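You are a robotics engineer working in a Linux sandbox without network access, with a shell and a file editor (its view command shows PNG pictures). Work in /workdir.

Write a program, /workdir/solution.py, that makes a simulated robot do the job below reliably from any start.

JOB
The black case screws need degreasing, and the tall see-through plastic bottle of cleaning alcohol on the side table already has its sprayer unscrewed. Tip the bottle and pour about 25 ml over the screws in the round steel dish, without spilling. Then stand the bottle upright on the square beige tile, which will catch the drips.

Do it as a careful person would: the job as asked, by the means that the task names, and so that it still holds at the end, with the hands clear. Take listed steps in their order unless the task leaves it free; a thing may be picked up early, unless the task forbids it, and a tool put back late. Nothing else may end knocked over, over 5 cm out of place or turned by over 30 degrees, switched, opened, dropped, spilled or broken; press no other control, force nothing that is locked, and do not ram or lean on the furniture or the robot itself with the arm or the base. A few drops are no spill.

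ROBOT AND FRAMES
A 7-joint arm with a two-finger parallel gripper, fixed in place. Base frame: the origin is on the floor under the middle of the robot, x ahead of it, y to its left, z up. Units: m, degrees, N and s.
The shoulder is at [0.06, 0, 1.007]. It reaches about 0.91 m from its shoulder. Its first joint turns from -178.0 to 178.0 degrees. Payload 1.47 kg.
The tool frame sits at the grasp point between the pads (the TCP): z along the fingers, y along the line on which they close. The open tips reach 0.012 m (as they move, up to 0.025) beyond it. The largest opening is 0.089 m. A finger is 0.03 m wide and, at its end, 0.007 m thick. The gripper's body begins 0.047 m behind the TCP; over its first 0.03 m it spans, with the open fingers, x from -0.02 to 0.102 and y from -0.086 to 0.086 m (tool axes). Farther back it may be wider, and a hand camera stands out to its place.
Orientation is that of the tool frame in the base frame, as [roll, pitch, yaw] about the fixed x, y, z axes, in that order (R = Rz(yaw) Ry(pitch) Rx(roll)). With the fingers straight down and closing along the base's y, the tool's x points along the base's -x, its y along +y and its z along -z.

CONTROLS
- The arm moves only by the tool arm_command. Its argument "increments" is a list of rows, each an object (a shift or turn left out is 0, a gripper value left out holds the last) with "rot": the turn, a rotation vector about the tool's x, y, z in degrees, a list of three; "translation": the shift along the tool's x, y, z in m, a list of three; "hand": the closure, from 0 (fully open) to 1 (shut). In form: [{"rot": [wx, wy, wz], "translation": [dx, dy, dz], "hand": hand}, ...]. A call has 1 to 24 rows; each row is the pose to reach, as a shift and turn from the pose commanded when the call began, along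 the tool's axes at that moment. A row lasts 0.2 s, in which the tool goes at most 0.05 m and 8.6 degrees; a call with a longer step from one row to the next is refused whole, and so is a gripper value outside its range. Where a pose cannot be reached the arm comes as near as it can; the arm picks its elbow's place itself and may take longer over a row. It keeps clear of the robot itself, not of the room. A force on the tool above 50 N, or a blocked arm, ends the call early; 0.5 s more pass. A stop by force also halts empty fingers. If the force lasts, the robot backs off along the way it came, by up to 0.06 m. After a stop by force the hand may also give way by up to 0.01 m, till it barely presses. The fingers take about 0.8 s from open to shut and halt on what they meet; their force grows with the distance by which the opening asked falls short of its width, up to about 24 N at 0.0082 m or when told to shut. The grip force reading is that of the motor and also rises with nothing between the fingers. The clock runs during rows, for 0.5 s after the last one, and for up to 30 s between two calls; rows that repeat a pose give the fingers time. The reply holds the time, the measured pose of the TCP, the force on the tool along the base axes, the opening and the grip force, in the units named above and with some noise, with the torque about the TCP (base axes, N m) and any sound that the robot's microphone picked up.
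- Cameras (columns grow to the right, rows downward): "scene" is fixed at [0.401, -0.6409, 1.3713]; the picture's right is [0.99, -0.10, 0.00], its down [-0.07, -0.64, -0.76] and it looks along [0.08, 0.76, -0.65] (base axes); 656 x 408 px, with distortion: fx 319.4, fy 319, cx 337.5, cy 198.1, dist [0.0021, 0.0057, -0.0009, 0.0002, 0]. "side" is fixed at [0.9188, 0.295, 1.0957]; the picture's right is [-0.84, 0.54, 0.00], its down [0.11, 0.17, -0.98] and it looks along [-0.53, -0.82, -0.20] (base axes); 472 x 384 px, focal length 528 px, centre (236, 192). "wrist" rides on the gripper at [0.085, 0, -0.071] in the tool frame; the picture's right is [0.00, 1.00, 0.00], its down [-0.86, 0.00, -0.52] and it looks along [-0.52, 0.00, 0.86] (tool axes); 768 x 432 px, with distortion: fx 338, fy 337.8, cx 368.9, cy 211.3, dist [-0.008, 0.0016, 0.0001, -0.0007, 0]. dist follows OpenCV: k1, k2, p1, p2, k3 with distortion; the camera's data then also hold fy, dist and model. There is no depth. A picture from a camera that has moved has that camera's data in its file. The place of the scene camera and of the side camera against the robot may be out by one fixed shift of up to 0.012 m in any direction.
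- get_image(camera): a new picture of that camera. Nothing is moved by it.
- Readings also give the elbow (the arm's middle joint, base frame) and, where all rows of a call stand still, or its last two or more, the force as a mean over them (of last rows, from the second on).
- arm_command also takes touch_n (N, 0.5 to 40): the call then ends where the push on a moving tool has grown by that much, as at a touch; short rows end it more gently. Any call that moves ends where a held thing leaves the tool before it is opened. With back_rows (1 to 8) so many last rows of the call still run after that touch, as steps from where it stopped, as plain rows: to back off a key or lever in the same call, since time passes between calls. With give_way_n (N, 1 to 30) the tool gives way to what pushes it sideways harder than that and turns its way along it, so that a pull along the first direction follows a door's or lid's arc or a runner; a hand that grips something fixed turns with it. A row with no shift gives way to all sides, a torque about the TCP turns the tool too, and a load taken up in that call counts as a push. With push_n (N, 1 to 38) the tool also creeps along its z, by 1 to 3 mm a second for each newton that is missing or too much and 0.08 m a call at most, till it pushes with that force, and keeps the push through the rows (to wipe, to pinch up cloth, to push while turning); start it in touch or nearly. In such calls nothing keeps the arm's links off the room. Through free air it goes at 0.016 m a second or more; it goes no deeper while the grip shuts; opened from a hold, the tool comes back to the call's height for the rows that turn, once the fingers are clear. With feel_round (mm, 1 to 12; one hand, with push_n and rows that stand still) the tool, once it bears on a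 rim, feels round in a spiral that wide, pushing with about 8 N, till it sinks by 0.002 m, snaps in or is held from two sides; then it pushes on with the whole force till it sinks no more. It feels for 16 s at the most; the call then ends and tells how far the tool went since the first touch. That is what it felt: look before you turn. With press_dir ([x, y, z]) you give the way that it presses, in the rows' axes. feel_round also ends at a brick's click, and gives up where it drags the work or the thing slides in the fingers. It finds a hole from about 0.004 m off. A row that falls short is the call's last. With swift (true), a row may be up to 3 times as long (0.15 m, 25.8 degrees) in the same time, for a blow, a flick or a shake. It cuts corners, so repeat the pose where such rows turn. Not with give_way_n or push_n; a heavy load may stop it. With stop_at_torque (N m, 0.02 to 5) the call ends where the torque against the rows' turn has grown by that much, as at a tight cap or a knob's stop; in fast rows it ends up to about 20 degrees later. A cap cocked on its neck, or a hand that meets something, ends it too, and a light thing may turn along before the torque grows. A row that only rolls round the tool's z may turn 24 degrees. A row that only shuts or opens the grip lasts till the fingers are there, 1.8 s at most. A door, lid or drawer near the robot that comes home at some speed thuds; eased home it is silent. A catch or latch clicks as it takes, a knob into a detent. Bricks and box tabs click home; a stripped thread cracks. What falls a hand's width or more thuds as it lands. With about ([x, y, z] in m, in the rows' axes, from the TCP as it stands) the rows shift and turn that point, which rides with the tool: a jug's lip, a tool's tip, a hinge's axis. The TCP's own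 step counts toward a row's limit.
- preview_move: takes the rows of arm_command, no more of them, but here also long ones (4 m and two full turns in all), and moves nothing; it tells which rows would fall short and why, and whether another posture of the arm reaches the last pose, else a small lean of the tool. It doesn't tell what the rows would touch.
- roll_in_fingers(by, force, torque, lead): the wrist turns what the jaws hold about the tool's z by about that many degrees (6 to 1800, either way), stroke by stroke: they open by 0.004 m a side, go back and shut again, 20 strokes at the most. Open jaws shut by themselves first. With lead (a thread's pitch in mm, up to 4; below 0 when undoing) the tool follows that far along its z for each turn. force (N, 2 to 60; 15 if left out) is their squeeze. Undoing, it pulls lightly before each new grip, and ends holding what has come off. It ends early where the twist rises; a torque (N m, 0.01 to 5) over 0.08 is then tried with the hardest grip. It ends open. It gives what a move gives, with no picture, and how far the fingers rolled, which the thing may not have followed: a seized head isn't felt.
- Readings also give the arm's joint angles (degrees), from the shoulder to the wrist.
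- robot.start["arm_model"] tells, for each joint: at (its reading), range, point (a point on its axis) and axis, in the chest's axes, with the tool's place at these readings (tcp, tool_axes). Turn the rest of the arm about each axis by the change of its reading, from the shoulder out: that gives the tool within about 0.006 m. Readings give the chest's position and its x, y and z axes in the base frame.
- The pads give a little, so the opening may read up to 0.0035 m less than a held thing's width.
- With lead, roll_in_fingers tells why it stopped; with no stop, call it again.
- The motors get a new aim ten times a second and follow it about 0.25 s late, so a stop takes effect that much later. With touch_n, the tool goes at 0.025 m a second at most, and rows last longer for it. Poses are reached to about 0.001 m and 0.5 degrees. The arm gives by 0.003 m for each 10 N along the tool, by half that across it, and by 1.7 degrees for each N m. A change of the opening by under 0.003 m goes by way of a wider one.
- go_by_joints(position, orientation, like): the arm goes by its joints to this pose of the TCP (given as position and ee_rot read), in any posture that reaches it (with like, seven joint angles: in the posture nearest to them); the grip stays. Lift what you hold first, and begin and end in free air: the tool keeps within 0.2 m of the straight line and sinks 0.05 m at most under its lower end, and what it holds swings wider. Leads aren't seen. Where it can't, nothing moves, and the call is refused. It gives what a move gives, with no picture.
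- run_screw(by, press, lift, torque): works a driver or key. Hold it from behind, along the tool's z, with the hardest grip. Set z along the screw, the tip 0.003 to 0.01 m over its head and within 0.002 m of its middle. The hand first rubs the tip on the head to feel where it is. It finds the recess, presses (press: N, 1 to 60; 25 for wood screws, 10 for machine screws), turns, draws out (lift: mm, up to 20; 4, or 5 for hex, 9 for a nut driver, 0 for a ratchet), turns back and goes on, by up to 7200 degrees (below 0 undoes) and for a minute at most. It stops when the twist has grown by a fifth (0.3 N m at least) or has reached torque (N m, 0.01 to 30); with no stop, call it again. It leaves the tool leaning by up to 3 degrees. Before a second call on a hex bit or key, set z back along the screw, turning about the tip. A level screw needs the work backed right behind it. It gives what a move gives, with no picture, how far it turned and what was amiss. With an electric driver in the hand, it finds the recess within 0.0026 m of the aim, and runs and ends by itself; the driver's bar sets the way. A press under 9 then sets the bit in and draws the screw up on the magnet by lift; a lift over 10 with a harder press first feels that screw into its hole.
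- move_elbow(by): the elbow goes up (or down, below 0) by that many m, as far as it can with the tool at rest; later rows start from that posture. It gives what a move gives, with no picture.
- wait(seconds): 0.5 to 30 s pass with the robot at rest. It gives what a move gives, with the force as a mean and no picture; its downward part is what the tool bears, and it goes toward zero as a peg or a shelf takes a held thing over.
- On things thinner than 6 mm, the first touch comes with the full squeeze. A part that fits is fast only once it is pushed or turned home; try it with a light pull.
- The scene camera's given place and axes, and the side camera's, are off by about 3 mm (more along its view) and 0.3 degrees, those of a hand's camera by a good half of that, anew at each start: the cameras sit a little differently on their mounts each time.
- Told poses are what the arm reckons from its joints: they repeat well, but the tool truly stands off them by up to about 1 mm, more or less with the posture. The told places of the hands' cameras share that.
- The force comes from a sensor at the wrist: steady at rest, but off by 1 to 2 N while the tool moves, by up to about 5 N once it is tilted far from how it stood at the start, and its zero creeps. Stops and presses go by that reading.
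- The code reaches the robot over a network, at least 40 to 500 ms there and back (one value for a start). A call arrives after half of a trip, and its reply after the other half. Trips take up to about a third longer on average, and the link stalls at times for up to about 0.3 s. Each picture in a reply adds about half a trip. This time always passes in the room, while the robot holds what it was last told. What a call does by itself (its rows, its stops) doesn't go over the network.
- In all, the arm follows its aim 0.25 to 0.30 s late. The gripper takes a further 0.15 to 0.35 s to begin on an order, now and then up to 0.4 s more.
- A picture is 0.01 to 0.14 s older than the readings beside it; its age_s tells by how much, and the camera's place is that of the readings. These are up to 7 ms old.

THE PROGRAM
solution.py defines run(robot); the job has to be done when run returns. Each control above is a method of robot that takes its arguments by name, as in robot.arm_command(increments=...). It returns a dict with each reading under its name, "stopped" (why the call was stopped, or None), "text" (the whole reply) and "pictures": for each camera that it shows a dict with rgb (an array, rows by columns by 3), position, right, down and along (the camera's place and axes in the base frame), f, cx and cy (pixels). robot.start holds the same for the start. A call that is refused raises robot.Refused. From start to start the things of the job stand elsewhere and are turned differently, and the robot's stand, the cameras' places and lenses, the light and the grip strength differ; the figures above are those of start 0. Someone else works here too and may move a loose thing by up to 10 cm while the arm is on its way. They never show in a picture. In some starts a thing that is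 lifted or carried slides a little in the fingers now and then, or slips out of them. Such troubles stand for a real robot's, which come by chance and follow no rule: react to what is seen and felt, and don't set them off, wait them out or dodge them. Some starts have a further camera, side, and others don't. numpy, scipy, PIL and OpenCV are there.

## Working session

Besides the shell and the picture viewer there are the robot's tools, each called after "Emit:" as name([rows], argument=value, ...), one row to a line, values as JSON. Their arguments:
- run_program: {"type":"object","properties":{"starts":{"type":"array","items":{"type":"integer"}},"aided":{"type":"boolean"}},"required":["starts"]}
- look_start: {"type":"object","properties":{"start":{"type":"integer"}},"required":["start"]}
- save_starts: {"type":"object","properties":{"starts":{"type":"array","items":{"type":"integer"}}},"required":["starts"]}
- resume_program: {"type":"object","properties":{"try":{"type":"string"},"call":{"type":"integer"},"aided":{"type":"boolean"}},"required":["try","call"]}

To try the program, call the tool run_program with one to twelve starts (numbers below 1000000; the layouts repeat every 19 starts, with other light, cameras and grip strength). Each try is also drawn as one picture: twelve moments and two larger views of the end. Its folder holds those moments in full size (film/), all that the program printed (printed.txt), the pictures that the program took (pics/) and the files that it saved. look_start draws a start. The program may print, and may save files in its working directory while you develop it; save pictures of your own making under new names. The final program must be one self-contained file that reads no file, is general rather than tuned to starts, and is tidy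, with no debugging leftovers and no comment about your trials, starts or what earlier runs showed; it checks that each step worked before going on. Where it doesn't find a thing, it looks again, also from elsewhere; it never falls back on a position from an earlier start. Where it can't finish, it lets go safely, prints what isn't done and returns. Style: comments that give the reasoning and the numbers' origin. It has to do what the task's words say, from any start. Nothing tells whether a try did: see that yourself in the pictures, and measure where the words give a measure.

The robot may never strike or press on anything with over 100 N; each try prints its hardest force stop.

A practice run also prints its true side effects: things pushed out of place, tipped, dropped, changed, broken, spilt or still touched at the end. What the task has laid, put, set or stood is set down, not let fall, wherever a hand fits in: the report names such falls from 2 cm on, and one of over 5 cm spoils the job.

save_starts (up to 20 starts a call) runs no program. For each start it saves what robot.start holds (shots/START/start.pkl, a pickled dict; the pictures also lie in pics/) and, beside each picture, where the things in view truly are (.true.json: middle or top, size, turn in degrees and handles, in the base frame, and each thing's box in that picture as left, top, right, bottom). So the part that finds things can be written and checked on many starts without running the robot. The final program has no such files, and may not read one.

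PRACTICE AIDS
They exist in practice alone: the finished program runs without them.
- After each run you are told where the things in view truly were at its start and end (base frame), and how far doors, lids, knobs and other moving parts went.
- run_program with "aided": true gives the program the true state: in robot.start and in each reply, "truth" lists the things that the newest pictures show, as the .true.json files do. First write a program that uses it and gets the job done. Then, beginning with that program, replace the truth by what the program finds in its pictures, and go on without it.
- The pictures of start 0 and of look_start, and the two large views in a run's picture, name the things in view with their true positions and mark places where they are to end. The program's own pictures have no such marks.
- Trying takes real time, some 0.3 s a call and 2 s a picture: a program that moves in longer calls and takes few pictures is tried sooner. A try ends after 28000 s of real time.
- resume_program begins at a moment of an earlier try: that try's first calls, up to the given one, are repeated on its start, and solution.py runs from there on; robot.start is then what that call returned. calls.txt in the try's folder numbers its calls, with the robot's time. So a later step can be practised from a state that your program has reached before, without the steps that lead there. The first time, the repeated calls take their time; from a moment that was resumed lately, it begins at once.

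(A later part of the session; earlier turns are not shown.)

View /tmp/m.png

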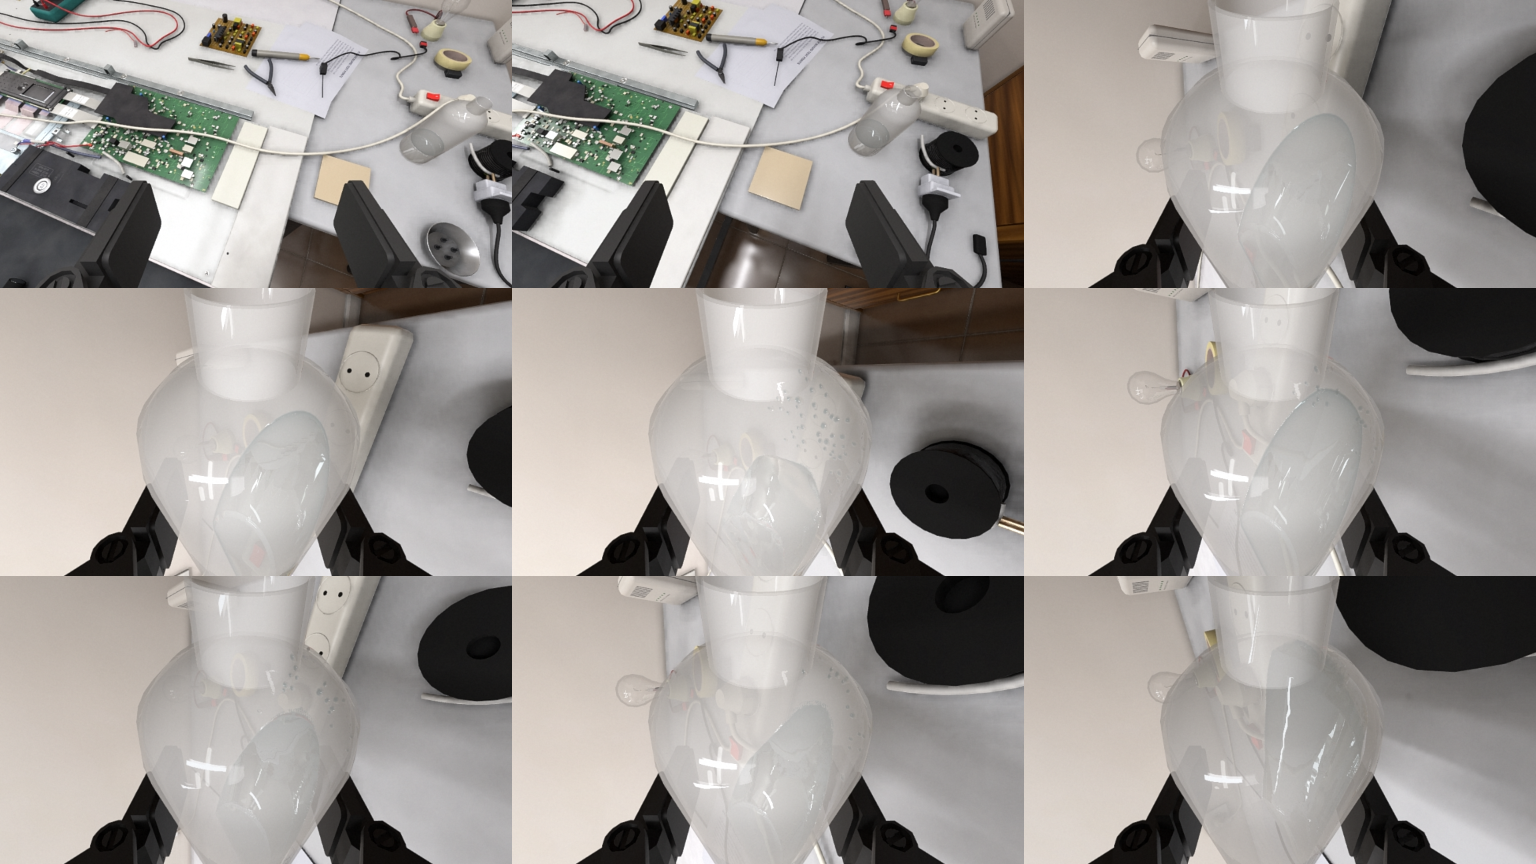

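```bash
cd /workdir && ls && cat head.py && cat vision.py
```

```text
__pycache__
brief.py
build.sh
common.py
control.py
dev.py
evalv.py
exp1.py
exp2.py
exp3.py
exp_base.py
fitprof.py
head.py
kin.py
lib.py
mont.py
pics
runs
shots
slips.py
solution.py
start0
summ.py
t_h2.py
t_held.py
t_lev.py
t_lev2.py
t_lev3.py
t_lev4.py
t_m.py
t_m2.py
t_mask.py
t_slip.py
t_tilt.py
vision.py
vision_old.py
"""Pours about 25 ml from the clear bottle over the screws in the steel dish, then stands the
bottle on the tile.

The wrist camera finds the things, watches how the bottle sits in the fingers, and reads the
liquid's level. The amount is set by how far the bottle is tipped, and checked by that level.
Lengths are in metres, and angles in degrees unless radians are named.
"""
import cv2
import numpy as np
from scipy.ndimage import map_coordinates
from scipy.optimize import least_squares, minimize
from scipy.spatial.transform import Rotation

UP = np.array([0.0, 0.0, 1.0])

# Sizes of the things, measured from pictures of them. Their places are never assumed.
TABLE_Z = 0.78
TILE_SIDE, TILE_THICK = 0.100, 0.008
DISH_RIM_R, DISH_RIM_H = 0.0415, 0.025
DISH_FLOOR_R, DISH_FLOOR_H = 0.027, 0.004
BOTTLE_H, BODY_R, BORE_R = 0.170, 0.033, 0.032
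NECK_R, NECK_BORE_R, NECK_FOOT = 0.0125, 0.0113, 0.152
# Corners of the body's outline as (radius, height), from the foot up to the neck.
BODY_PROFILE = np.array([[0.032, 0.0], [BODY_R, 0.004], [BODY_R, 0.129], [0.0303, 0.140],
                         [NECK_R, NECK_FOOT]])
ML_PER_METRE = np.pi * BORE_R ** 2 * 1e6


def unit(v):
    return v / np.linalg.norm(v, axis=-1, keepdims=True)


def apart(a, b):
    """The level distance between two places."""
    return float(np.linalg.norm(a[:2] - b[:2]))


def turn(axis, degrees):
    return Rotation.from_rotvec(np.radians(degrees) * unit(np.asarray(axis, float))).as_matrix()


def grid(*axes):
    """All combinations of the values given for each parameter, one to a row."""
    return np.stack(np.meshgrid(*axes, indexing="ij"), -1).reshape(-1, len(axes))


def span(half, step):
    n = int(round(half / step))
    return np.arange(-n, n + 1) * step


# ---------------------------------------------------------------------------------------------
# Seeing. A milky bottle and a mirror-like dish have no colour of their own, so each thing is found
# by its edges: its known outline is projected for many poses, and the best match is refined.
# An outline is a pair of arrays: points in space, and the tangents of the edge at those points.
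# ---------------------------------------------------------------------------------------------

class View:
    """One picture with its camera. With `tool` (position, axes) it works in the tool's frame."""

    def __init__(self, picture, tool=None):
        self.origin = np.array(picture["position"], float)
        self.axes = np.array([picture["right"], picture["down"], picture["along"]], float)
        if tool is not None:
            self.origin = tool[1].T @ (self.origin - tool[0])
            self.axes = self.axes @ tool[1]
        self.focal = np.array([picture["f"], picture.get("fy", picture["f"])])
        self.centre = np.array([picture["cx"], picture["cy"]])
        self.dist = picture.get("dist", np.zeros(5))
        # Logarithms make contrasts independent of exposure and colour cast.
        self.log = np.log(np.asarray(picture["rgb"], np.float32) + 20)
        self.size = np.array(self.log.shape[1::-1])
        self.free = np.zeros(self.log.shape[:2], np.uint8)
        self.free[2:-2, 2:-2] = 1
        self.fields = {}

    def hide(self, points):
        """Marks the part of the picture that a convex body with these corners covers."""
        corners = np.rint(np.clip(self.project(points)[0], -5000, 5000)).astype(np.int32)
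        cv2.fillConvexPoly(self.free, cv2.convexHull(corners), 0)

    def nearest(self, pixels):
        """Row and column indices for the pixels."""
        whole = np.rint(np.clip(pixels, 0, self.size - 1)).astype(int)
        return whole[..., 1], whole[..., 0]

    def project(self, points):
        """Pixels of the points, and whether they can be seen there."""
        local = (points - self.origin) @ self.axes.T
        depth = np.maximum(local[..., 2], 1e-3)
        x, y = local[..., 0] / depth, local[..., 1] / depth
        k1, k2, p1, p2, k3 = self.dist
        r2 = np.minimum(x * x + y * y, 4.0)  # the lens model holds only within the field of view
        gain = 1 + r2 * (k1 + r2 * (k2 + r2 * k3))
        pixels = np.stack([x * gain + 2 * p1 * x * y + p2 * (r2 + 2 * x * x),
                           y * gain + 2 * p2 * x * y + p1 * (r2 + 2 * y * y)], -1)
        pixels = pixels * self.focal + self.centre
        return pixels, (self.free[self.nearest(pixels)] > 0) & (local[..., 2] > 0.01)

    def normals(self, points, tangents):
        """Unit vectors across the edge, in the picture."""
        across = np.cross(tangents, points - self.origin) @ self.axes[:2].T
        return across / (np.linalg.norm(across, axis=-1, keepdims=True) + 1e-12)

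    def sample(self, image, pixels):
        return map_coordinates(image, [pixels[..., 1], pixels[..., 0]], order=1, mode="nearest")

    def colours(self, points):
        """Log colours at those of the points that are in the picture."""
        pixels, seen = self.project(points)
        return self.log[self.nearest(pixels[seen])]

    def edge_field(self, blur):
        """Edge direction as a doubled angle, so that light-dark and dark-light count alike. Its
        length saturates just above the grain, so faint edges count as much as strong ones."""
        if blur not in self.fields:
            gy, gx = np.gradient(cv2.GaussianBlur(self.log, (0, 0), blur), axis=(0, 1))
            xx, yy, xy = (gx * gx).sum(2), (gy * gy).sum(2), (gx * gy).sum(2)
            floor = max(3 * np.percentile(xx + yy, 30), 3e-5 / blur ** 2)
            self.fields[blur] = np.dstack([xx - yy, 2 * xy]) / (xx + yy + floor)[..., None]
        return self.fields[blur]

    def match(self, outline, blur):
        """For each pose, the share of the outline that lies along edges of the picture. Parts out
        of view are excused as long as 60 % of it is in view."""
        points, tangents = outline
        pixels, seen = self.project(points)
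        field = self.edge_field(blur)[self.nearest(pixels)]
        nx, ny = np.moveaxis(self.normals(points, tangents), -1, 0)
        along = np.maximum(field[..., 0] * (nx * nx - ny * ny) + field[..., 1] * 2 * nx * ny, 0)
        return (along ** 3 * seen).sum(-1) / np.maximum(seen.sum(-1), 0.6 * seen.shape[-1])

    def scores(self, model, poses, blur):
        chunks = np.array_split(poses, len(poses) // 2000 + 1)
        return np.concatenate([self.match(model(c, self.origin), blur) for c in chunks])

    def snap(self, model, pose, slack, reaches=(5, 3, 2)):
        """Refines a pose: finds the nearest edge across each point of the outline, within
        `reaches` pixels, and fits the pose to these. `slack` is how far each parameter may go.
        Returns the pose and the share of the outline that lies on an edge to within a pixel."""
        smooth = cv2.GaussianBlur(self.log, (0, 0), 0.8)
        start, pose = np.array(pose, float), np.array(pose, float)
        for reach in reaches:
            points, tangents = (a[0] for a in model(pose[None], self.origin))
            pixels, seen = self.project(points)
            if seen.sum() < 12:
                return pose, 0.0
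            across = self.normals(points, tangents)
            steps = span(reach + 0.5, 0.25)
            probes = pixels[:, None] + steps[:, None] * across[:, None]
            slope = sum(np.gradient(self.sample(smooth[..., c], probes), axis=1) ** 2
                        for c in range(3))
            slope = cv2.GaussianBlur(slope, (5, 1), 0) * np.exp(-(steps / reach) ** 2)
            best = slope.argmax(1)
            found = probes[np.arange(len(best)), best]
            use = seen & (best > 0) & (best < len(steps) - 1)

            def misfit(p):
                now = self.project(model(p[None], self.origin)[0][0])[0]
                return np.r_[((now - found) * across).sum(1)[use], (p - start) / slack]

            pose = least_squares(misfit, pose, loss="cauchy", f_scale=0.7, x_scale=slack).x
        return pose, float(self.match(model(pose[None], self.origin), 1.0)[0])


def circle(centres, radius, count):
    angle = np.linspace(0, 2 * np.pi, count, endpoint=False)
    spokes = np.stack([np.cos(angle), np.sin(angle), 0 * angle], -1)
    points = centres[:, None] + radius * spokes
    return points, np.broadcast_to(np.cross(UP, spokes), points.shape)


def joined(*outlines):
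    return tuple(np.concatenate(parts, 1) for parts in zip(*outlines))


def tile_outline(poses, eye):
    """Poses: x, y, z of the middle of the underside, and the turn in radians."""
    angle = poses[:, 3, None] + np.repeat(np.arange(4), 10) * np.pi / 2
    out = np.stack([np.cos(angle), np.sin(angle), 0 * angle], -1)
    along = np.cross(UP, out)
    share = np.tile(np.linspace(-0.44, 0.44, 10), 4)[:, None]
    return poses[:, None, :3] + TILE_THICK * UP + TILE_SIDE * (out / 2 + share * along), along


def dish_outline(poses, eye):
    """Poses: x, y, z of the middle of the underside. The edges are the rim and the floor."""
    return joined(circle(poses + DISH_RIM_H * UP, DISH_RIM_R, 40),
                  circle(poses + DISH_FLOOR_H * UP, DISH_FLOOR_R, 24))


def bottle_edges(feet, axes, eye, close_up):
    """The edges that the bottle shows to `eye`: silhouette, mouth and foot of the neck. Angles
    round the bottle count from the side that faces the eye."""
    height = ((eye - feet) * axes).sum(-1, keepdims=True)
    toward = eye - feet - height * axes
    away = np.maximum(np.linalg.norm(toward, axis=-1, keepdims=True), 1e-4)
    e1, e3 = (toward / away)[:, None], axes[:, None]
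    e2 = np.cross(e3, e1)

    def at(radius, z, angle):
        radius, z, angle, _ = (a[..., None] for a in np.broadcast_arrays(radius, z, angle, away))
        spoke = np.cos(angle) * e1 + np.sin(angle) * e2
        return feet[:, None] + radius * spoke + z * e3, np.cross(e3, spoke)

    def flanks(radius, heights):
        angle = np.arccos(np.minimum(radius / away, 1)) * np.repeat([-1, 1], len(heights))
        points = at(radius, np.tile(heights, 2), angle)[0]
        return points, np.broadcast_to(e3, points.shape)

    def all_round(count):
        return (np.arange(count) + 0.5) * 2 * np.pi / count

    # Round the body the silhouette runs along the lowest corner whose upper face is seen.
    r, z = BODY_PROFILE.T
    angle = all_round(32)
    faces_eye = ((away * np.cos(angle))[..., None] - r[:-1]
                 > (np.diff(r) / np.diff(z) * (height - z[:-1]))[:, None])
    corner = np.where(faces_eye.any(-1), faces_eye.argmax(-1), len(r) - 2)
    parts = [at(r[corner], z[corner], angle), at(NECK_R, BOTTLE_H, all_round(20)),
             at(NECK_R, NECK_FOOT, np.linspace(-1.1, 1.1, 8)),
             flanks(NECK_R, np.linspace(0.156, 0.166, 3))]
    if close_up:
        parts += [flanks(BODY_R, np.linspace(0.066, 0.126, 11)),
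                  at(NECK_BORE_R, BOTTLE_H, all_round(16))]
    else:
        parts.append(flanks(BODY_R, np.linspace(0.012, 0.122, 16)))
    return joined(*parts)


def bottle_outline(poses, eye):
    """Poses: x, y, z of the foot of the standing bottle."""
    return bottle_edges(poses, np.broadcast_to(UP, poses.shape), eye, False)


def held_axis(lean):
    """The bottle's axis in the tool frame. The flat pads keep it square to the tool's y, so the
    lean about y (radians, towards the wrist) is its only freedom to turn."""
    return np.stack([np.cos(lean), 0 * lean, -np.sin(lean)], -1)


def held_outline(poses, eye):
    """Poses, in the tool frame: x, y, z of the middle of the mouth, and the lean."""
    axes = held_axis(poses[:, 3])
    return bottle_edges(poses[:, :3] - BOTTLE_H * axes, axes, eye, True)


def peaks(poses, scores, count, spacing):
    """The best poses that lie at least `spacing` from each other."""
    chosen, scores = [], scores.copy()
    while len(chosen) < count and scores.max() > 0:
        chosen.append(poses[scores.argmax()])
        scores[np.linalg.norm(poses[:, :3] - chosen[-1][:3], axis=1) < spacing] = 0
    return chosen


def table_patch(view, middle, radius, step):
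    """Places on the table within `radius` of `middle` that the view shows."""
    offsets = grid(span(radius, step), span(radius, step), [0.0])
    places = np.r_[middle[:2], TABLE_Z] + offsets[np.linalg.norm(offsets, axis=1) <= radius]
    return places[view.project(places)[1] | view.project(places + 0.08 * UP)[1]]


def ring_colours(view, centre, radii):
    return view.colours(np.vstack([circle(centre[None], r, 48)[0][0] for r in radii]))


def looks_like_tile(view, pose):
    """Evenly beige: yellower than the table round it, and about as light."""
    top = pose[:3] + TILE_THICK * UP
    inside = ring_colours(view, top, [0.015, 0.03, 0.042])
    around = ring_colours(view, top, [0.078, 0.088])
    if min(len(inside), len(around)) < 40:
        return False
    around = around[around.mean(1) >= np.median(around.mean(1))]
    red, green, blue = np.median(inside, 0) - np.median(around, 0)
    return 0.04 < red - blue < 0.6 and red > green - 0.03 and abs(green) < 0.35


def looks_like_dish(view, pose):
    """Black screws on a lighter floor; a black reel or a roll of tape has no such mix."""
    floor = ring_colours(view, pose + 0.006 * UP, np.arange(0.003, 0.024, 0.002)).mean(1)
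    if len(floor) < 150:
        return False
    dark = floor < np.percentile(floor, 70) - 0.45
    return 0.03 < dark.mean() < 0.5


def best_fit(view, model, candidates, slack, plausible=lambda view, pose: True):
    fits = [view.snap(model, pose, slack) for pose in candidates]
    return max((f for f in fits if plausible(view, f[0])), key=lambda f: f[1], default=(None, 0.0))


def search_step(view, middle):
    """A grid step of about four pixels at that place, within sensible bounds."""
    distance = np.linalg.norm(np.r_[middle[:2], TABLE_Z] - view.origin)
    return float(np.clip(4 * distance / view.focal[0], 0.002, 0.005))


# The camera sits a few millimetres off its told place, so the fits may shift that much in height.
PLACE_SLACK = np.array([0.01, 0.01, 0.002])


def find_tile(view, middle, radius):
    places = table_patch(view, middle, radius, 0.008)
    if not len(places):
        return None, 0.0
    # Yellowish patches of the tile's size name the candidates, and their edges decide.
    yellow = np.clip(view.log[..., 0] - view.log[..., 2], -0.5, 0.5)
    light = view.log[..., 1]

    def ring(image, r):
        return view.sample(image, view.project(circle(places + TILE_THICK * UP, r, 12)[0])[0])

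    gain = np.median(ring(yellow, 0.035), 1) - np.median(ring(yellow, 0.08), 1)
    gain = gain + 0.5 * (ring(yellow, 0.04).mean(1) - ring(yellow, 0.065).mean(1))
    gain *= np.median(ring(light, 0.035), 1) > np.percentile(ring(light, 0.08), 70, axis=1) - 0.35
    near = grid(span(0.024, 0.003), span(0.024, 0.003), [0.0], np.radians(np.arange(0, 90, 5)))
    candidates = []
    for place in [np.r_[middle[:2], TABLE_Z]] + peaks(places, gain, 6, 0.05):
        poses = np.r_[place, 0] + near
        candidates.append(poses[view.scores(tile_outline, poses, 1.5).argmax()])
    return best_fit(view, tile_outline, candidates, np.r_[PLACE_SLACK, 0.1], looks_like_tile)


def find_dish(view, middle, radius):
    places = table_patch(view, middle, radius, search_step(view, middle))
    if not len(places):
        return None, 0.0
    candidates = peaks(places, view.scores(dish_outline, places, 2.0), 6, 0.012)
    return best_fit(view, dish_outline, candidates, PLACE_SLACK, looks_like_dish)


def find_bottle(view, middle, radius):
    places = table_patch(view, middle, radius, 0.7 * search_step(view, middle))
    # From straight above, the outline shrinks to rings that any round thing would match.
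    places = places[np.linalg.norm(places[:, :2] - view.origin[:2], axis=1) > 0.08]
    if not len(places):
        return None, 0.0
    places[:, 2] = middle[2]
    candidates = peaks(places, view.scores(bottle_outline, places, 2.0), 6, 0.008)
    # The bottle is tall enough for its own size to give its distance, so its height is left free.
    return best_fit(view, bottle_outline, candidates, np.array([0.01, 0.01, 0.006]))


def find_held(view, guess):
    """The bottle's pose in the hand: near `guess`, or else anywhere that it can have slid to."""
    def best(poses, count):
        starts = peaks(poses, view.scores(held_outline, poses, 2.5), count, 0.002)
        slack = np.array([0.003, 0.003, 0.003, 0.05])
        fits = [view.snap(held_outline, pose, slack, (7, 4, 2, 2)) for pose in starts]
        return max(fits, key=lambda f: f[1], default=(guess, 0.0))

    near = best(guess + grid(*[span(0.006, 0.001)] * 3, [0.0]), 3)
    if near[1] > 0.42 and np.linalg.norm(near[0][:3] - guess[:3]) < 0.0025:
        return near
    # It slides down its axis or out of the fingers, and it turns about the pads at the TCP.
    slide, out, lean = grid(np.arange(-0.009, 0.066, 0.0015), np.arange(-0.008, 0.017, 0.0015),
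                            np.radians(np.arange(-15, 28, 3))).T
    above, ahead = seat(guess)
    axis = held_axis(guess[3] + lean)
    mouth = (above - slide)[:, None] * axis + (ahead + out)[:, None] * np.cross(axis, [0, 1, 0])
    far = best(np.c_[mouth + [0, guess[1], 0], guess[3] + lean], 5)
    return max(near, far, key=lambda f: f[1])


def seat(held):
    """How far the mouth stands above the TCP, and the bottle's axis ahead of it."""
    axis = held_axis(held[3])
    return np.array([held[:3] @ axis, held[:3] @ np.cross(axis, [0, 1, 0])])


def read_level(view, foot, axis, from_above):
    """The height of the liquid's surface over the bottle's foot, given as ml of bore, or None.

    The surface shows as a slightly blue disc. From the side, its far edge tells the height. From
    above, a small error of the axis would spoil that, so the disc's place is fitted too, and its
    size in the picture tells the height."""
    smooth = cv2.GaussianBlur(view.log, (0, 0), 1.2)
    redness = 4 * smooth[..., 0] - 1.5 * (smooth[..., 1] + smooth[..., 2])
    ahead = unit((foot - view.origin) * [1, 1, 0])
    angle = np.radians(np.linspace(-1, 1, 100) * (120 if from_above else 60))[:, None]
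    spokes = np.cos(angle) * ahead + np.sin(angle) * np.cross(UP, ahead)

    def contrast(discs):
        """Discs: shift in x and y, and height, in mm. Saturation keeps highlights from ruling."""
        centres = foot + (discs[:, 2:] * axis + discs * [1, 1, 0]) / 1000
        rim = centres[:, None] + BORE_R * spokes
        pixels, seen = view.project(rim)
        outward = 1.2 * unit(view.project(rim + 0.0005 * spokes)[0] - pixels)
        seen &= pixels[..., 1] < view.size[1] - 5
        step = view.sample(redness, pixels + outward) - view.sample(redness, pixels - outward)
        return (np.tanh(step / 0.1) * seen).sum(-1) / np.maximum(seen.sum(-1), 50)

    if from_above:
        discs = grid(span(4, 1), span(4, 1), np.arange(12.0, 80))
        start = discs[contrast(discs).argmax()]
        simplex = start + np.vstack([np.zeros(3), 0.5 * np.eye(3)])
        disc = minimize(lambda d: -contrast(d[None])[0], start, method="Nelder-Mead",
                        options={"xatol": 0.01, "fatol": 1e-5, "initial_simplex": simplex}).x
    else:
        discs = grid([0.0], [0.0], np.arange(12, 80, 0.05))
        disc = discs[contrast(discs).argmax()]
    return disc[2] / 1000 * ML_PER_METRE if contrast(disc[None])[0] > 0.4 else None
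```

```bash
cd /workdir && cat control.py
```

```text
# ---------------------------------------------------------------------------------------------
# Moving
# ---------------------------------------------------------------------------------------------

SHOULDER = np.array([0.06, 0.0, 0.0])  # on the floor, under the first joint
MOST_ROWS = 24


class Trouble(Exception):
    """A step that failed and could not be mended."""


class Dropped(Exception):
    """The bottle has left the fingers."""


def heading(azimuth):
    return turn(UP, azimuth)[:, 0]


def bearing(place):
    """The azimuth of a place, seen from the shoulder."""
    x, y = place[:2] - SHOULDER[:2]
    return float(np.degrees(np.arctan2(y, x)))


def around_shoulder(azimuth, radius, z):
    return SHOULDER + radius * heading(azimuth) + z * UP


def hand_axes(azimuth, pitch):
    """Fingers pointing along `azimuth` and `pitch` below level, with the camera on top."""
    return turn(UP, azimuth) @ turn([0, 1, 0], pitch) @ [[0, 0, 1], [0, -1, 0], [1, 0, 0]]


class Arm:
    """Moves to poses of the base frame. A pose is the TCP's position and the tool's axes."""

    def __init__(self, robot):
        self.robot, self.reading, self.closure = robot, robot.start, 0.0
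        self.holding = False
        self.aim = self.pose()  # rows count from the commanded pose, so that is kept track of

    def pose(self):
        axes = Rotation.from_euler("xyz", self.reading["ee_rot"], degrees=True).as_matrix()
        return np.array(self.reading["position"]), axes

    def width(self):
        return self.reading["gripper_width"]

    def take(self, reading):
        self.reading = reading
        if self.holding and self.width() < 1.2 * NECK_R:
            self.holding = False
            raise Dropped()

    def follow(self, poses, **options):
        """Runs through the poses, one to a row. Tells whether it got through without a stop."""
        for first in range(0, len(poses), MOST_ROWS):
            batch, (origin, frame) = poses[first:first + MOST_ROWS], self.aim
            rows = [{"translation": (frame.T @ (position - origin)).tolist(),
                     "rot": Rotation.from_matrix(frame.T @ axes).as_rotvec(degrees=True).tolist(),
                     "hand": self.closure} for position, axes in batch]
            self.reading = self.robot.arm_command(increments=rows, **options)
            arrived = (not self.reading["stopped"]
                       and np.linalg.norm(self.pose()[0] - batch[-1][0]) < 0.008)
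            self.aim = batch[-1] if arrived else self.pose()
            self.take(self.reading)
            if not arrived:
                return False
        return True

    def line(self, position, axes=None, step=0.025, twist=5):
        """A straight way from the commanded pose, in rows of at most `step` and `twist`."""
        origin, frame = self.aim
        swing = Rotation.from_matrix((frame if axes is None else axes) @ frame.T).as_rotvec()
        count = int(np.ceil(max(np.linalg.norm(position - origin) / step,
                                np.degrees(np.linalg.norm(swing)) / twist, 1)))
        return [(origin + share * (position - origin),
                 Rotation.from_rotvec(share * swing).as_matrix() @ frame)
                for share in np.arange(1, count + 1) / count]

    def go(self, poses):
        """Follows a way that is meant to be free."""
        if not self.follow(poses):
            raise Trouble(f"the arm was held up ({self.reading['stopped'] or 'out of reach'})")

    def move(self, *target, **pace):
        self.go(self.line(*target, **pace))

    def grip(self, closure):
        self.closure, self.holding = closure, False
        self.follow([self.aim] * 2)

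    def wait(self, seconds):
        self.take(self.robot.wait(seconds=seconds))

    def picture(self):
        return self.robot.get_image(camera="wrist")["pictures"]["wrist"]

    def change_posture(self, position, axes):
        """Goes there with the elbow up and the wrist unrolled, which leaves room for the pour."""
        like = [bearing(position), -40.0, 0.0, 155.0, 0.0, 0.0, 0.0]
        angles = Rotation.from_matrix(axes).as_euler("xyz", degrees=True)
        self.take(self.robot.go_by_joints(position=position.tolist(), orientation=angles.tolist(),
                                          like=like))
        self.aim = self.pose()
        if np.linalg.norm(self.aim[0] - position) > 0.02:
            raise Trouble("the arm could not take up its working posture")


# ---------------------------------------------------------------------------------------------
# The job
# ---------------------------------------------------------------------------------------------

WANTED_ML = 25.0
SHORT_ML = 2.5  # less than this is not topped up: the level is only read to about 1.5 ml

# The liquid runs until its surface is down at the lip, so the tilt sets how much stays in. From
# level readings of this bottle: 114 ml stay at 93.7 degrees, and 12.4 ml less for each degree more.
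KNOWN_TILT, KNOWN_ML, ML_PER_DEGREE = 93.7, 114.0, 12.4
DRAIN_SECONDS = 6.5  # by then the stream has dwindled to drops
LOOK_TILT = 70.0     # the dish is well in view of the wrist camera
BRINK_AHEAD = 4.0    # the last look at the grip comes this many degrees before the flow begins

# The bottle is gripped at its middle: as low as leaves its mouth in the wrist camera's picture.
# The fingers point down enough to keep the wrist off the table.
GRIP_HEIGHT, GRIP_PITCH, GRIP_AHEAD = 0.085, 15.0, 0.003
# The pads are 0.03 m wide and reach 0.015 m past the axis, and the shoulder begins 0.044 m above
# the grip. After a slide of more than this, down or outwards, a second one could lose the bottle.
MOST_SLIDE = np.array([0.012, 0.007])
MOST_LEAN = 10.0
CARRY_HEIGHT = 0.055  # of the foot: clears the dish's rim even after a slide of 0.03 m
NEAREST = 0.42        # closer to the shoulder than this, the elbow is at the end of its range

# The hand tips the bottle to its right and a little forward: a pure roll would put the lower
# finger's knuckle, 0.086 m from the TCP, on the table. It is yawed so that the wrist stays in front
# of the shoulder. The lip is 0.04 m over the rim, and short of the middle by the stream's throw.
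POUR_YAW, POUR_SIDE = -46.0, -58.0
LIP_HEIGHT, LIP_SHORT = 0.065, 0.012

# A fit is the share of the outline that lies on edges. For each thing: its finder, a fit that
# clutter does not reach, and a lower one that will do where the thing was last seen.
FINDERS = {"tile": (find_tile, 0.66, 0.5), "dish": (find_dish, 0.45, 0.35),
           "bottle": (find_bottle, 0.45, 0.35)}
MOVED_AT_MOST = 0.13  # someone may move a thing by 0.1 m; the rest is for the first sighting's error


def tilt_for(ml_left):
    return KNOWN_TILT + (KNOWN_ML - ml_left) / ML_PER_DEGREE


def overlooks(middle):
    """Poses from which the wrist camera takes in the table round `middle`."""
    azimuth, radius = bearing(middle), np.clip(apart(middle, SHOULDER) - 0.16, NEAREST, 0.5)
    return [(around_shoulder(azimuth + shift, radius, z), hand_axes(azimuth + shift + yaw, 33))
            for shift, yaw, z in ((6, -5, 1.10), (15, -20, 1.10), (0, 10, 1.06), (6, -5, 1.18))]


class Job:
    def __init__(self, robot):
        self.arm = Arm(robot)
        self.places = {}       # where each thing was last seen to stand
        self.held = None       # the bottle's pose in the hand, as the camera sees it
        self.first_held = self.true_axis = self.foot_error = None  # noted on closing the fingers
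        self.full = {}         # level readings before pouring, by the way that they were taken
        self.poured = None     # ml, from the first pour on
        self.extra_tilt = 0.0  # what this bottle has turned out to need beyond tilt_for
        self.on_tile = False

    # ----- looking

    def view(self, picture=None):
        """A view of the room, without the parts that the fingers and the held bottle cover."""
        view = View(picture or self.arm.picture())
        position, axes = self.arm.pose()
        half = self.arm.width() / 2
        # The corners of a finger, from its tip back to the knuckle.
        finger = np.vstack([grid([-0.016, 0.016], [half, half + 0.008], [0.015]),
                            grid([-0.02, 0.02], [half, half + 0.02], [-0.047])])
        for side in (-1, 1):
            view.hide(position + (finger * [1, side, 1]) @ axes.T)
        if self.arm.holding:
            outline = held_outline(self.held[None], axes.T @ (view.origin - position))[0][0]
            view.hide(position + outline @ axes.T)
        return view

    def sight(self, name, view, middle=None, radius=MOVED_AT_MOST):
        """Looks for a thing round `middle`, or where it last was, and notes its place if found."""
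        find, anywhere, in_place = FINDERS[name]
        last = self.places.get(name)
        pose, fit = find(view, last if middle is None else middle, radius)
        if pose is None:
            return False
        stayed = last is not None and apart(pose, last) < 0.008
        in_dish = name != "dish" and "dish" in self.places and apart(pose, self.places["dish"]) < 0.05
        if fit < (in_place if stayed else anywhere) or in_dish:
            return False
        self.places[name] = np.r_[pose[:2], TABLE_Z]
        if name == "bottle":
            self.seen_foot = pose
        return True

    def find_things(self):
        """Turns the camera to the front, finds the table by its tile or dish, and surveys it."""
        arm = self.arm
        # Swinging round the shoulder to straight ahead keeps clear of furniture at the side.
        position, axes = arm.aim
        begin = np.array([bearing(position), apart(position, SHOULDER), position[2]])
        way = np.linspace(begin, [0, NEAREST, 1.13], int(abs(begin[0]) / 5) + 5)[1:]
        arm.go([(around_shoulder(*place), axes) for place in way])
        arm.change_posture(around_shoulder(0, 0.45, 1.12), hand_axes(-25, 30))
        anchor = None
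        for azimuth in (0, -20, -40, -60, -30, 0, 25, 50):
            axes = hand_axes(azimuth + (25 if azimuth > 0 else -25), 30)
            way = arm.line(around_shoulder(azimuth, 0.45, 1.12), axes)
            if len(way) > 1 and not arm.follow(way, touch_n=10):
                continue
            view = self.view()
            middle = view.origin + 0.4 * unit(view.axes[2] * [1, 1, 0])
            anchor = next((n for n in ("dish", "tile") if self.sight(n, view, middle, 0.5)), None)
            if anchor:
                break
        else:
            raise Trouble("neither the dish nor the tile was found")
        arm.change_posture(*overlooks(self.places[anchor])[0])
        self.survey(self.places[anchor], ("dish", "tile", "bottle"))

    def survey(self, middle, names):
        """Looks at the table from above its near edge, from several places if need be."""
        missing = list(names)
        for pose in overlooks(middle):
            self.arm.move(*pose)
            view = self.view()
            missing = [name for name in missing if not self.sight(name, view, middle, 0.35)]
            if not missing:
                return
        raise Trouble(f"the {missing[0]} was not found")

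    def stand_off(self, place, back, height, pitch):
        """Brings the open hand in front of a standing bottle and looks."""
        azimuth = bearing(place)
        radius = max(apart(place, SHOULDER) - back, NEAREST)
        self.arm.move(around_shoulder(azimuth, radius, place[2] + height),
                      hand_axes(azimuth, pitch), step=0.02)
        return self.view()

    # ----- holding the bottle

    def pick_up(self, floor=TABLE_Z):
        """Closes in on the bottle by stages, with a look at each, and grips it."""
        for _ in range(6):
            if self.close_in(floor) and self.close_fingers(floor):
                return
            self.back_off()
        raise Trouble("the bottle could not be gripped")

    def close_in(self, floor):
        stages = ((0.19, 0.22, 25), (0.13, 0.15, 20), (0.08, GRIP_HEIGHT + 0.005, GRIP_PITCH))
        for number, stage in enumerate(stages):
            aimed_at = np.r_[self.places["bottle"][:2], floor]
            view = self.stand_off(aimed_at, *stage)
            if not self.sight("bottle", view, aimed_at):
                if number == 0:
                    self.survey(aimed_at, ["bottle"])
                return False
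            if apart(self.places["bottle"], aimed_at) > 0.015:
                return False
            if number == 1 and self.poured is None:
                self.full["side"] = read_level(view, self.seen_foot, UP, False)
        return True

    def close_fingers(self, floor):
        arm, place = self.arm, np.r_[self.places["bottle"][:2], floor]
        axes = hand_axes(bearing(place), GRIP_PITCH)
        position = place + GRIP_HEIGHT * UP - GRIP_AHEAD * heading(bearing(place))
        arm.move(position, axes, step=0.015)
        expected = np.r_[axes.T @ (place + BOTTLE_H * UP - position), np.radians(GRIP_PITCH)]
        held, fit = find_held(View(arm.picture(), arm.pose()), expected)
        if fit < 0.4 or np.linalg.norm(held[:3] - expected[:3]) > 0.008:
            return False
        arm.grip(1.0)
        picture = arm.picture()
        held, fit = find_held(View(picture, arm.pose()), held)
        if fit < 0.4 or abs(arm.width() - 2 * BODY_R) > 0.005:
            arm.grip(0.0)
            return False
        arm.holding, self.on_tile = True, False
        # The bottle still stands, so it is truly upright and at a known height. That takes the
        # camera's own error out of the tilt and of the foot's height from here on.
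        self.held = self.first_held = held
        self.true_axis = arm.pose()[1].T @ UP
        self.foot_error = self.seen_foot_and_axis()[0][2] - floor
        if self.poured is None:
            self.full["above"] = read_level(View(picture), *self.seen_foot_and_axis(), True)
        return True

    def back_off(self):
        """Draws the open fingers straight back from the bottle, then up over its mouth."""
        position, axes = self.arm.aim
        if position[2] < TABLE_Z + BOTTLE_H + 0.02:
            ahead = unit(axes[:, 2] * [1, 1, 0])
            inside = (self.places["bottle"] - position) @ ahead
            position = position - max(0.07 - inside, 0) * ahead + 0.005 * UP
            self.arm.follow(self.arm.line(position, step=0.015))
            self.arm.move(np.r_[self.arm.aim[0][:2], TABLE_Z + BOTTLE_H + 0.03])

    def seen_foot_and_axis(self):
        position, axes = self.arm.pose()
        axis = axes @ held_axis(self.held[3])
        return position + axes @ self.held[:3] - BOTTLE_H * axis, axis

    def foot(self):
        return self.seen_foot_and_axis()[0] - self.foot_error * UP

    def lean_change(self):
        return float(np.degrees(self.held[3] - self.first_held[3]))

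    def axis_in_hand(self):
        return turn([0, 1, 0], self.lean_change()) @ self.true_axis

    def tilt(self, axes=None):
        """The bottle's tilt, as it is or as it would be with these axes of the tool."""
        axis = (self.arm.pose()[1] if axes is None else axes) @ self.axis_in_hand()
        return float(np.degrees(np.arctan2(np.linalg.norm(axis[:2]), axis[2])))

    def upright(self, azimuth):
        """The tool's axes that hold the bottle upright."""
        return hand_axes(azimuth, GRIP_PITCH + self.lean_change())

    def watch_grip(self):
        """Looks how the bottle sits. Returns the picture, and whether it has slipped. The fit's
        noise is not taken for a slip; it is twice as large with the liquid up along the wall."""
        picture = self.arm.picture()
        held, fit = find_held(View(picture, self.arm.pose()), self.held)
        x, _, z, lean = held - self.held
        shift = max(np.hypot(x, z), abs(lean) * BOTTLE_H / 2)
        slipped = fit > 0.3 and shift > (0.0016 if self.tilt() > 45 else 0.0008)
        if slipped:
            self.held = held
        return picture, slipped

    def grip_is_poor(self):
        slide = np.abs(seat(self.held) - seat(self.first_held))
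        return bool((slide > MOST_SLIDE).any() or abs(self.lean_change()) > MOST_LEAN)

    def carry(self, place, height, step=0.02):
        """Holds the bottle upright with its foot `height` over `place`."""
        axes = self.upright(bearing(place))
        mouth = place + (height + self.foot_error + BOTTLE_H) * UP
        self.arm.move(mouth - axes @ self.held[:3], axes, step=step, twist=3)

    def put_down(self, place):
        """Lowers the bottle from above `place`, and lets go once it is felt and seen to stand at
        that height. Tells whether it did."""
        arm, touched = self.arm, False
        for _ in range(5):
            self.watch_grip()
            gap = self.foot()[2] - place[2]
            if touched and abs(gap) < TILE_THICK / 2 and self.tilt() < 3:
                self.places["bottle"] = np.r_[self.foot()[:2], TABLE_Z]
                arm.grip(0.0)
                self.back_off()
                return True
            height = float(np.clip(gap, 0.006, 0.012))
            self.carry(place, height, step=0.01)
            # 2.5 N is just above the force reading's noise while the arm moves.
            way = arm.line(arm.aim[0] - (height + 0.006) * UP, step=0.002)
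            touched = not arm.follow(way, touch_n=2.5)
        return False

    def put_back(self):
        if not self.put_down(self.places["bottle"]):
            raise Trouble("the bottle did not come to stand on the table")

    def lift_securely(self):
        """Ends with the bottle upright just above its place, in a grip that is good for pouring.
        After a slip, it is stood down and gripped anew. Returns the last picture."""
        for _ in range(10):
            if not self.arm.holding:
                self.pick_up()
            self.carry(self.places["bottle"], CARRY_HEIGHT, step=0.01)
            picture, _ = self.watch_grip()
            if self.grip_is_poor():
                self.put_back()
            elif self.tilt() < 1.5:
                return picture
        raise Trouble("the bottle keeps slipping in the fingers")

    # ----- pouring

    def pouring_pose(self, tilt):
        """The tool's pose on the way from upright over the bottle's place (0) to over the dish."""
        home, dish = self.places["bottle"], self.places["dish"]
        share = min(tilt / LOOK_TILT, 1.0)
        share = share * share * (3 - 2 * share)
        azimuth = bearing(home) + share * (bearing(dish) + POUR_YAW - bearing(home))
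        towards = heading(azimuth + POUR_SIDE)
        tipping = turn(np.cross(UP, towards), tilt)
        axes = tipping @ self.upright(azimuth)
        # The foot's lowest edge stays at its carrying height until the lip is down.
        sine, cosine = np.sin(np.radians(tilt)), np.cos(np.radians(tilt))
        lip_height = max(CARRY_HEIGHT + BOTTLE_H * cosine + (BODY_R - NECK_R) * sine, LIP_HEIGHT)
        mouth = dish + lip_height * UP - LIP_SHORT * towards - NECK_R * tipping @ towards
        position = mouth - axes @ self.held[:3]
        start = home - self.upright(bearing(home)) @ self.held[:3]
        position[:2] = start[:2] + share * (position[:2] - start[:2])
        return position, axes

    def tip(self, begin, end, pace):
        """Tips the bottle by `pace` degrees a row, or slower where the way is long."""
        count = int(np.ceil(abs(end - begin) / pace))
        way = [self.pouring_pose(tilt) for tilt in np.linspace(begin, end, max(count, 1) + 1)]
        self.arm.go(self.arm.line(*way[0], step=0.015, twist=3)[:-1] + way[1:])

    def steady_at(self, tilt):
        """With the bottle tipped that far: makes up for any slip. Returns a picture that shows
        none, or None if the grip will not do."""
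        for _ in range(3):
            picture, slipped = self.watch_grip()
            if self.grip_is_poor():
                break
            if not slipped:
                return picture
            self.arm.move(*self.pouring_pose(tilt), step=0.01, twist=2)
        return None

    def aim_at_dish(self):
        """With the bottle half tipped: follows the dish if it has moved. Tells whether all is set."""
        for _ in range(3):
            picture, aimed_at = self.steady_at(LOOK_TILT), self.places["dish"]
            if picture is None:
                break
            if not self.sight("dish", self.view(picture)) and not self.search_for_dish():
                raise Trouble("the dish was not found again")
            self.arm.move(*self.pouring_pose(LOOK_TILT), step=0.015)
            if apart(self.places["dish"], aimed_at) < 0.01:
                return True
        return False

    def search_for_dish(self):
        """Looks from higher up, and from either side, then comes back."""
        position, axes = self.arm.aim
        ahead = heading(bearing(position))
        found = False
        for forward, left in ((0.0, -0.03), (-0.05, -0.08), (0.0, 0.1), (0.06, -0.05)):
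            self.arm.move(position + 0.1 * UP + forward * ahead + left * np.cross(UP, ahead))
            found = self.sight("dish", self.view())
            if found:
                break
        self.arm.move(position, axes)
        return found

    def pour_once(self, goal):
        """Tips the bottle over the dish as far as `goal`, and brings it back upright. Returns the
        tool's axes during the pour, or None if a slip put a stop to it beforehand."""
        arm, tilt, poured_with = self.arm, LOOK_TILT, None
        self.tip(0, tilt, 3)
        if self.aim_at_dish():
            tilt = tilt_for(self.reference() - (self.poured or 0)) - BRINK_AHEAD
            self.tip(LOOK_TILT, tilt, 1.5)
            if self.steady_at(tilt) is not None:
                self.poured = self.poured or 0.0
                # The arm misses a commanded tilt by up to 0.6 degrees, or 7 ml, and liquid cannot
                # be taken back: so it stops short, and creeps on by what its readings say.
                for short in (0.8, 0.25, 0.0, 0.0):
                    more = goal - short - self.tilt()
                    if more > 0.12:
                        self.tip(tilt, tilt + more, 0.7)
                        tilt += more
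                arm.wait(DRAIN_SECONDS)
                poured_with = arm.pose()[1]
            self.tip(tilt, LOOK_TILT, 2)
            self.watch_grip()
        self.tip(LOOK_TILT, 0, 3)
        return poured_with

    def reference(self):
        """The level before pouring. Of two readings that disagree, the higher tips the less."""
        above, side = self.full.get("above"), self.full.get("side")
        if above is None and side is None:
            raise Trouble("the liquid's level could not be read")
        return side if above is None or (side or 0) > above + 6 else above

    def measure_poured(self):
        for _ in range(3):
            self.arm.wait(1.0)  # the liquid stops rocking
            picture = self.lift_securely()
            level = read_level(View(picture), *self.seen_foot_and_axis(), True)
            if level is not None:
                return self.reference() - level
            self.put_back()
        raise Trouble("the liquid's level could not be read after pouring")

    def pour(self):
        """Pours, reads the level, and tops up until the amount is right."""
        for _ in range(8):
            self.lift_securely()
            poured_with = self.pour_once(tilt_for(self.reference() - WANTED_ML) + self.extra_tilt)
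            if poured_with is None:
                continue
            self.watch_grip()
            # A slip only ever lowers the tilt, so the grip as it is now gives the least it was.
            least = self.tilt(poured_with)
            self.poured = max(self.measure_poured(), 0.0)
            if self.poured > WANTED_ML - SHORT_ML:
                return
            needed = least - tilt_for(self.reference() - self.poured)
            self.extra_tilt = float(np.clip(needed, self.extra_tilt, self.extra_tilt + 0.7))
        raise Trouble("the amount could not be reached")

    # ----- standing the bottle on the tile

    def look_for_tile(self):
        """The held bottle fills the middle of the picture, so the hand goes to the tile's right
        and nods, which shows the tile on the left."""
        tile = self.places["tile"]
        distance = apart(tile, SHOULDER)
        for back, side, z in ((0.03, 0.185, 0.95), (0.03, 0.21, 1.04), (0.09, 0.12, 1.04),
                              (-0.07, 0.16, 1.0), (0.0, 0.05, 1.04)):
            azimuth = bearing(tile) - np.degrees(np.arcsin(side / distance))
            radius = max(np.sqrt(distance ** 2 - side ** 2) - back, NEAREST + 0.02)
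            self.arm.move(around_shoulder(azimuth, radius, z), hand_axes(azimuth, 37),
                          step=0.02, twist=3)
            if self.sight("tile", self.view(self.watch_grip()[0])):
                return
        raise Trouble("the tile was not found again")

    def stand_on_tile(self):
        for _ in range(3):
            self.carry(np.r_[self.foot()[:2], TABLE_Z], CARRY_HEIGHT)
            self.look_for_tile()
            self.carry(self.places["tile"], CARRY_HEIGHT)
            if self.put_down(self.places["tile"] + TILE_THICK * UP):
                return
        raise Trouble("the bottle did not come to stand on the tile")

    def check_standing(self):
        """With the hand away: tells whether the bottle stands with its whole foot on the tile."""
        for back, height, pitch in ((0.13, 0.17, 25), (0.16, 0.24, 35)):
            top = self.places["bottle"] + TILE_THICK * UP
            view = self.stand_off(top, back, height, pitch)
            if self.sight("bottle", view, top):
                break
        else:
            raise Trouble("the bottle is not seen standing")
        level = read_level(view, self.seen_foot, UP, False)
        if level is not None and self.full.get("side"):
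            self.poured_by_side = self.full["side"] - level
        view.hide(bottle_outline(self.seen_foot[None], view.origin)[0][0])
        self.sight("tile", view)
        self.on_tile = apart(self.places["bottle"], self.places["tile"]) < TILE_SIDE / 2 - BODY_R
        return self.on_tile

    # ----- the whole

    def recover(self):
        """After the bottle has left the fingers: opens, rises, and looks whether it stands."""
        position = self.arm.aim[0]
        self.arm.grip(0.0)
        self.arm.move(np.r_[position[:2], max(position[2], TABLE_Z + BOTTLE_H + 0.08)])
        self.survey(np.r_[position[:2], TABLE_Z], ["bottle"])

    def do(self):
        self.find_things()
        floor = TABLE_Z
        for _ in range(4):
            try:
                if not self.arm.holding:
                    self.pick_up(floor)
                if (self.poured or 0) <= WANTED_ML - SHORT_ML:
                    self.pour()
                self.stand_on_tile()
                if self.check_standing():
                    return
                floor = TABLE_Z + TILE_THICK / 2
            except Dropped:
                print("The bottle slipped out of the fingers.")
                self.recover()
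        raise Trouble("the bottle does not stay on the tile")

    def let_go_safely(self):
        """Stands a bottle that is still held back where it came from."""
        if self.arm.holding:
            position = self.arm.aim[0]
            self.arm.move(position + 0.08 * UP, self.upright(bearing(position)), step=0.01, twist=3)
            self.carry(self.places["bottle"], CARRY_HEIGHT)
            self.put_back()


def run(robot):
    job = Job(robot)
    try:
        job.do()
    except (Trouble, robot.Refused) as trouble:
        print(f"Not finished: {trouble}.")
        try:
            job.let_go_safely()
        except (Trouble, Dropped, robot.Refused) as more:
            print(f"The bottle could not be put back: {more or 'it slipped out'}.")
    print(f"Poured {job.poured or 0:.1f} ml of the {WANTED_ML:.0f} ml asked for; "
          f"the bottle {'stands' if job.on_tile else 'is not'} on the tile.")
```

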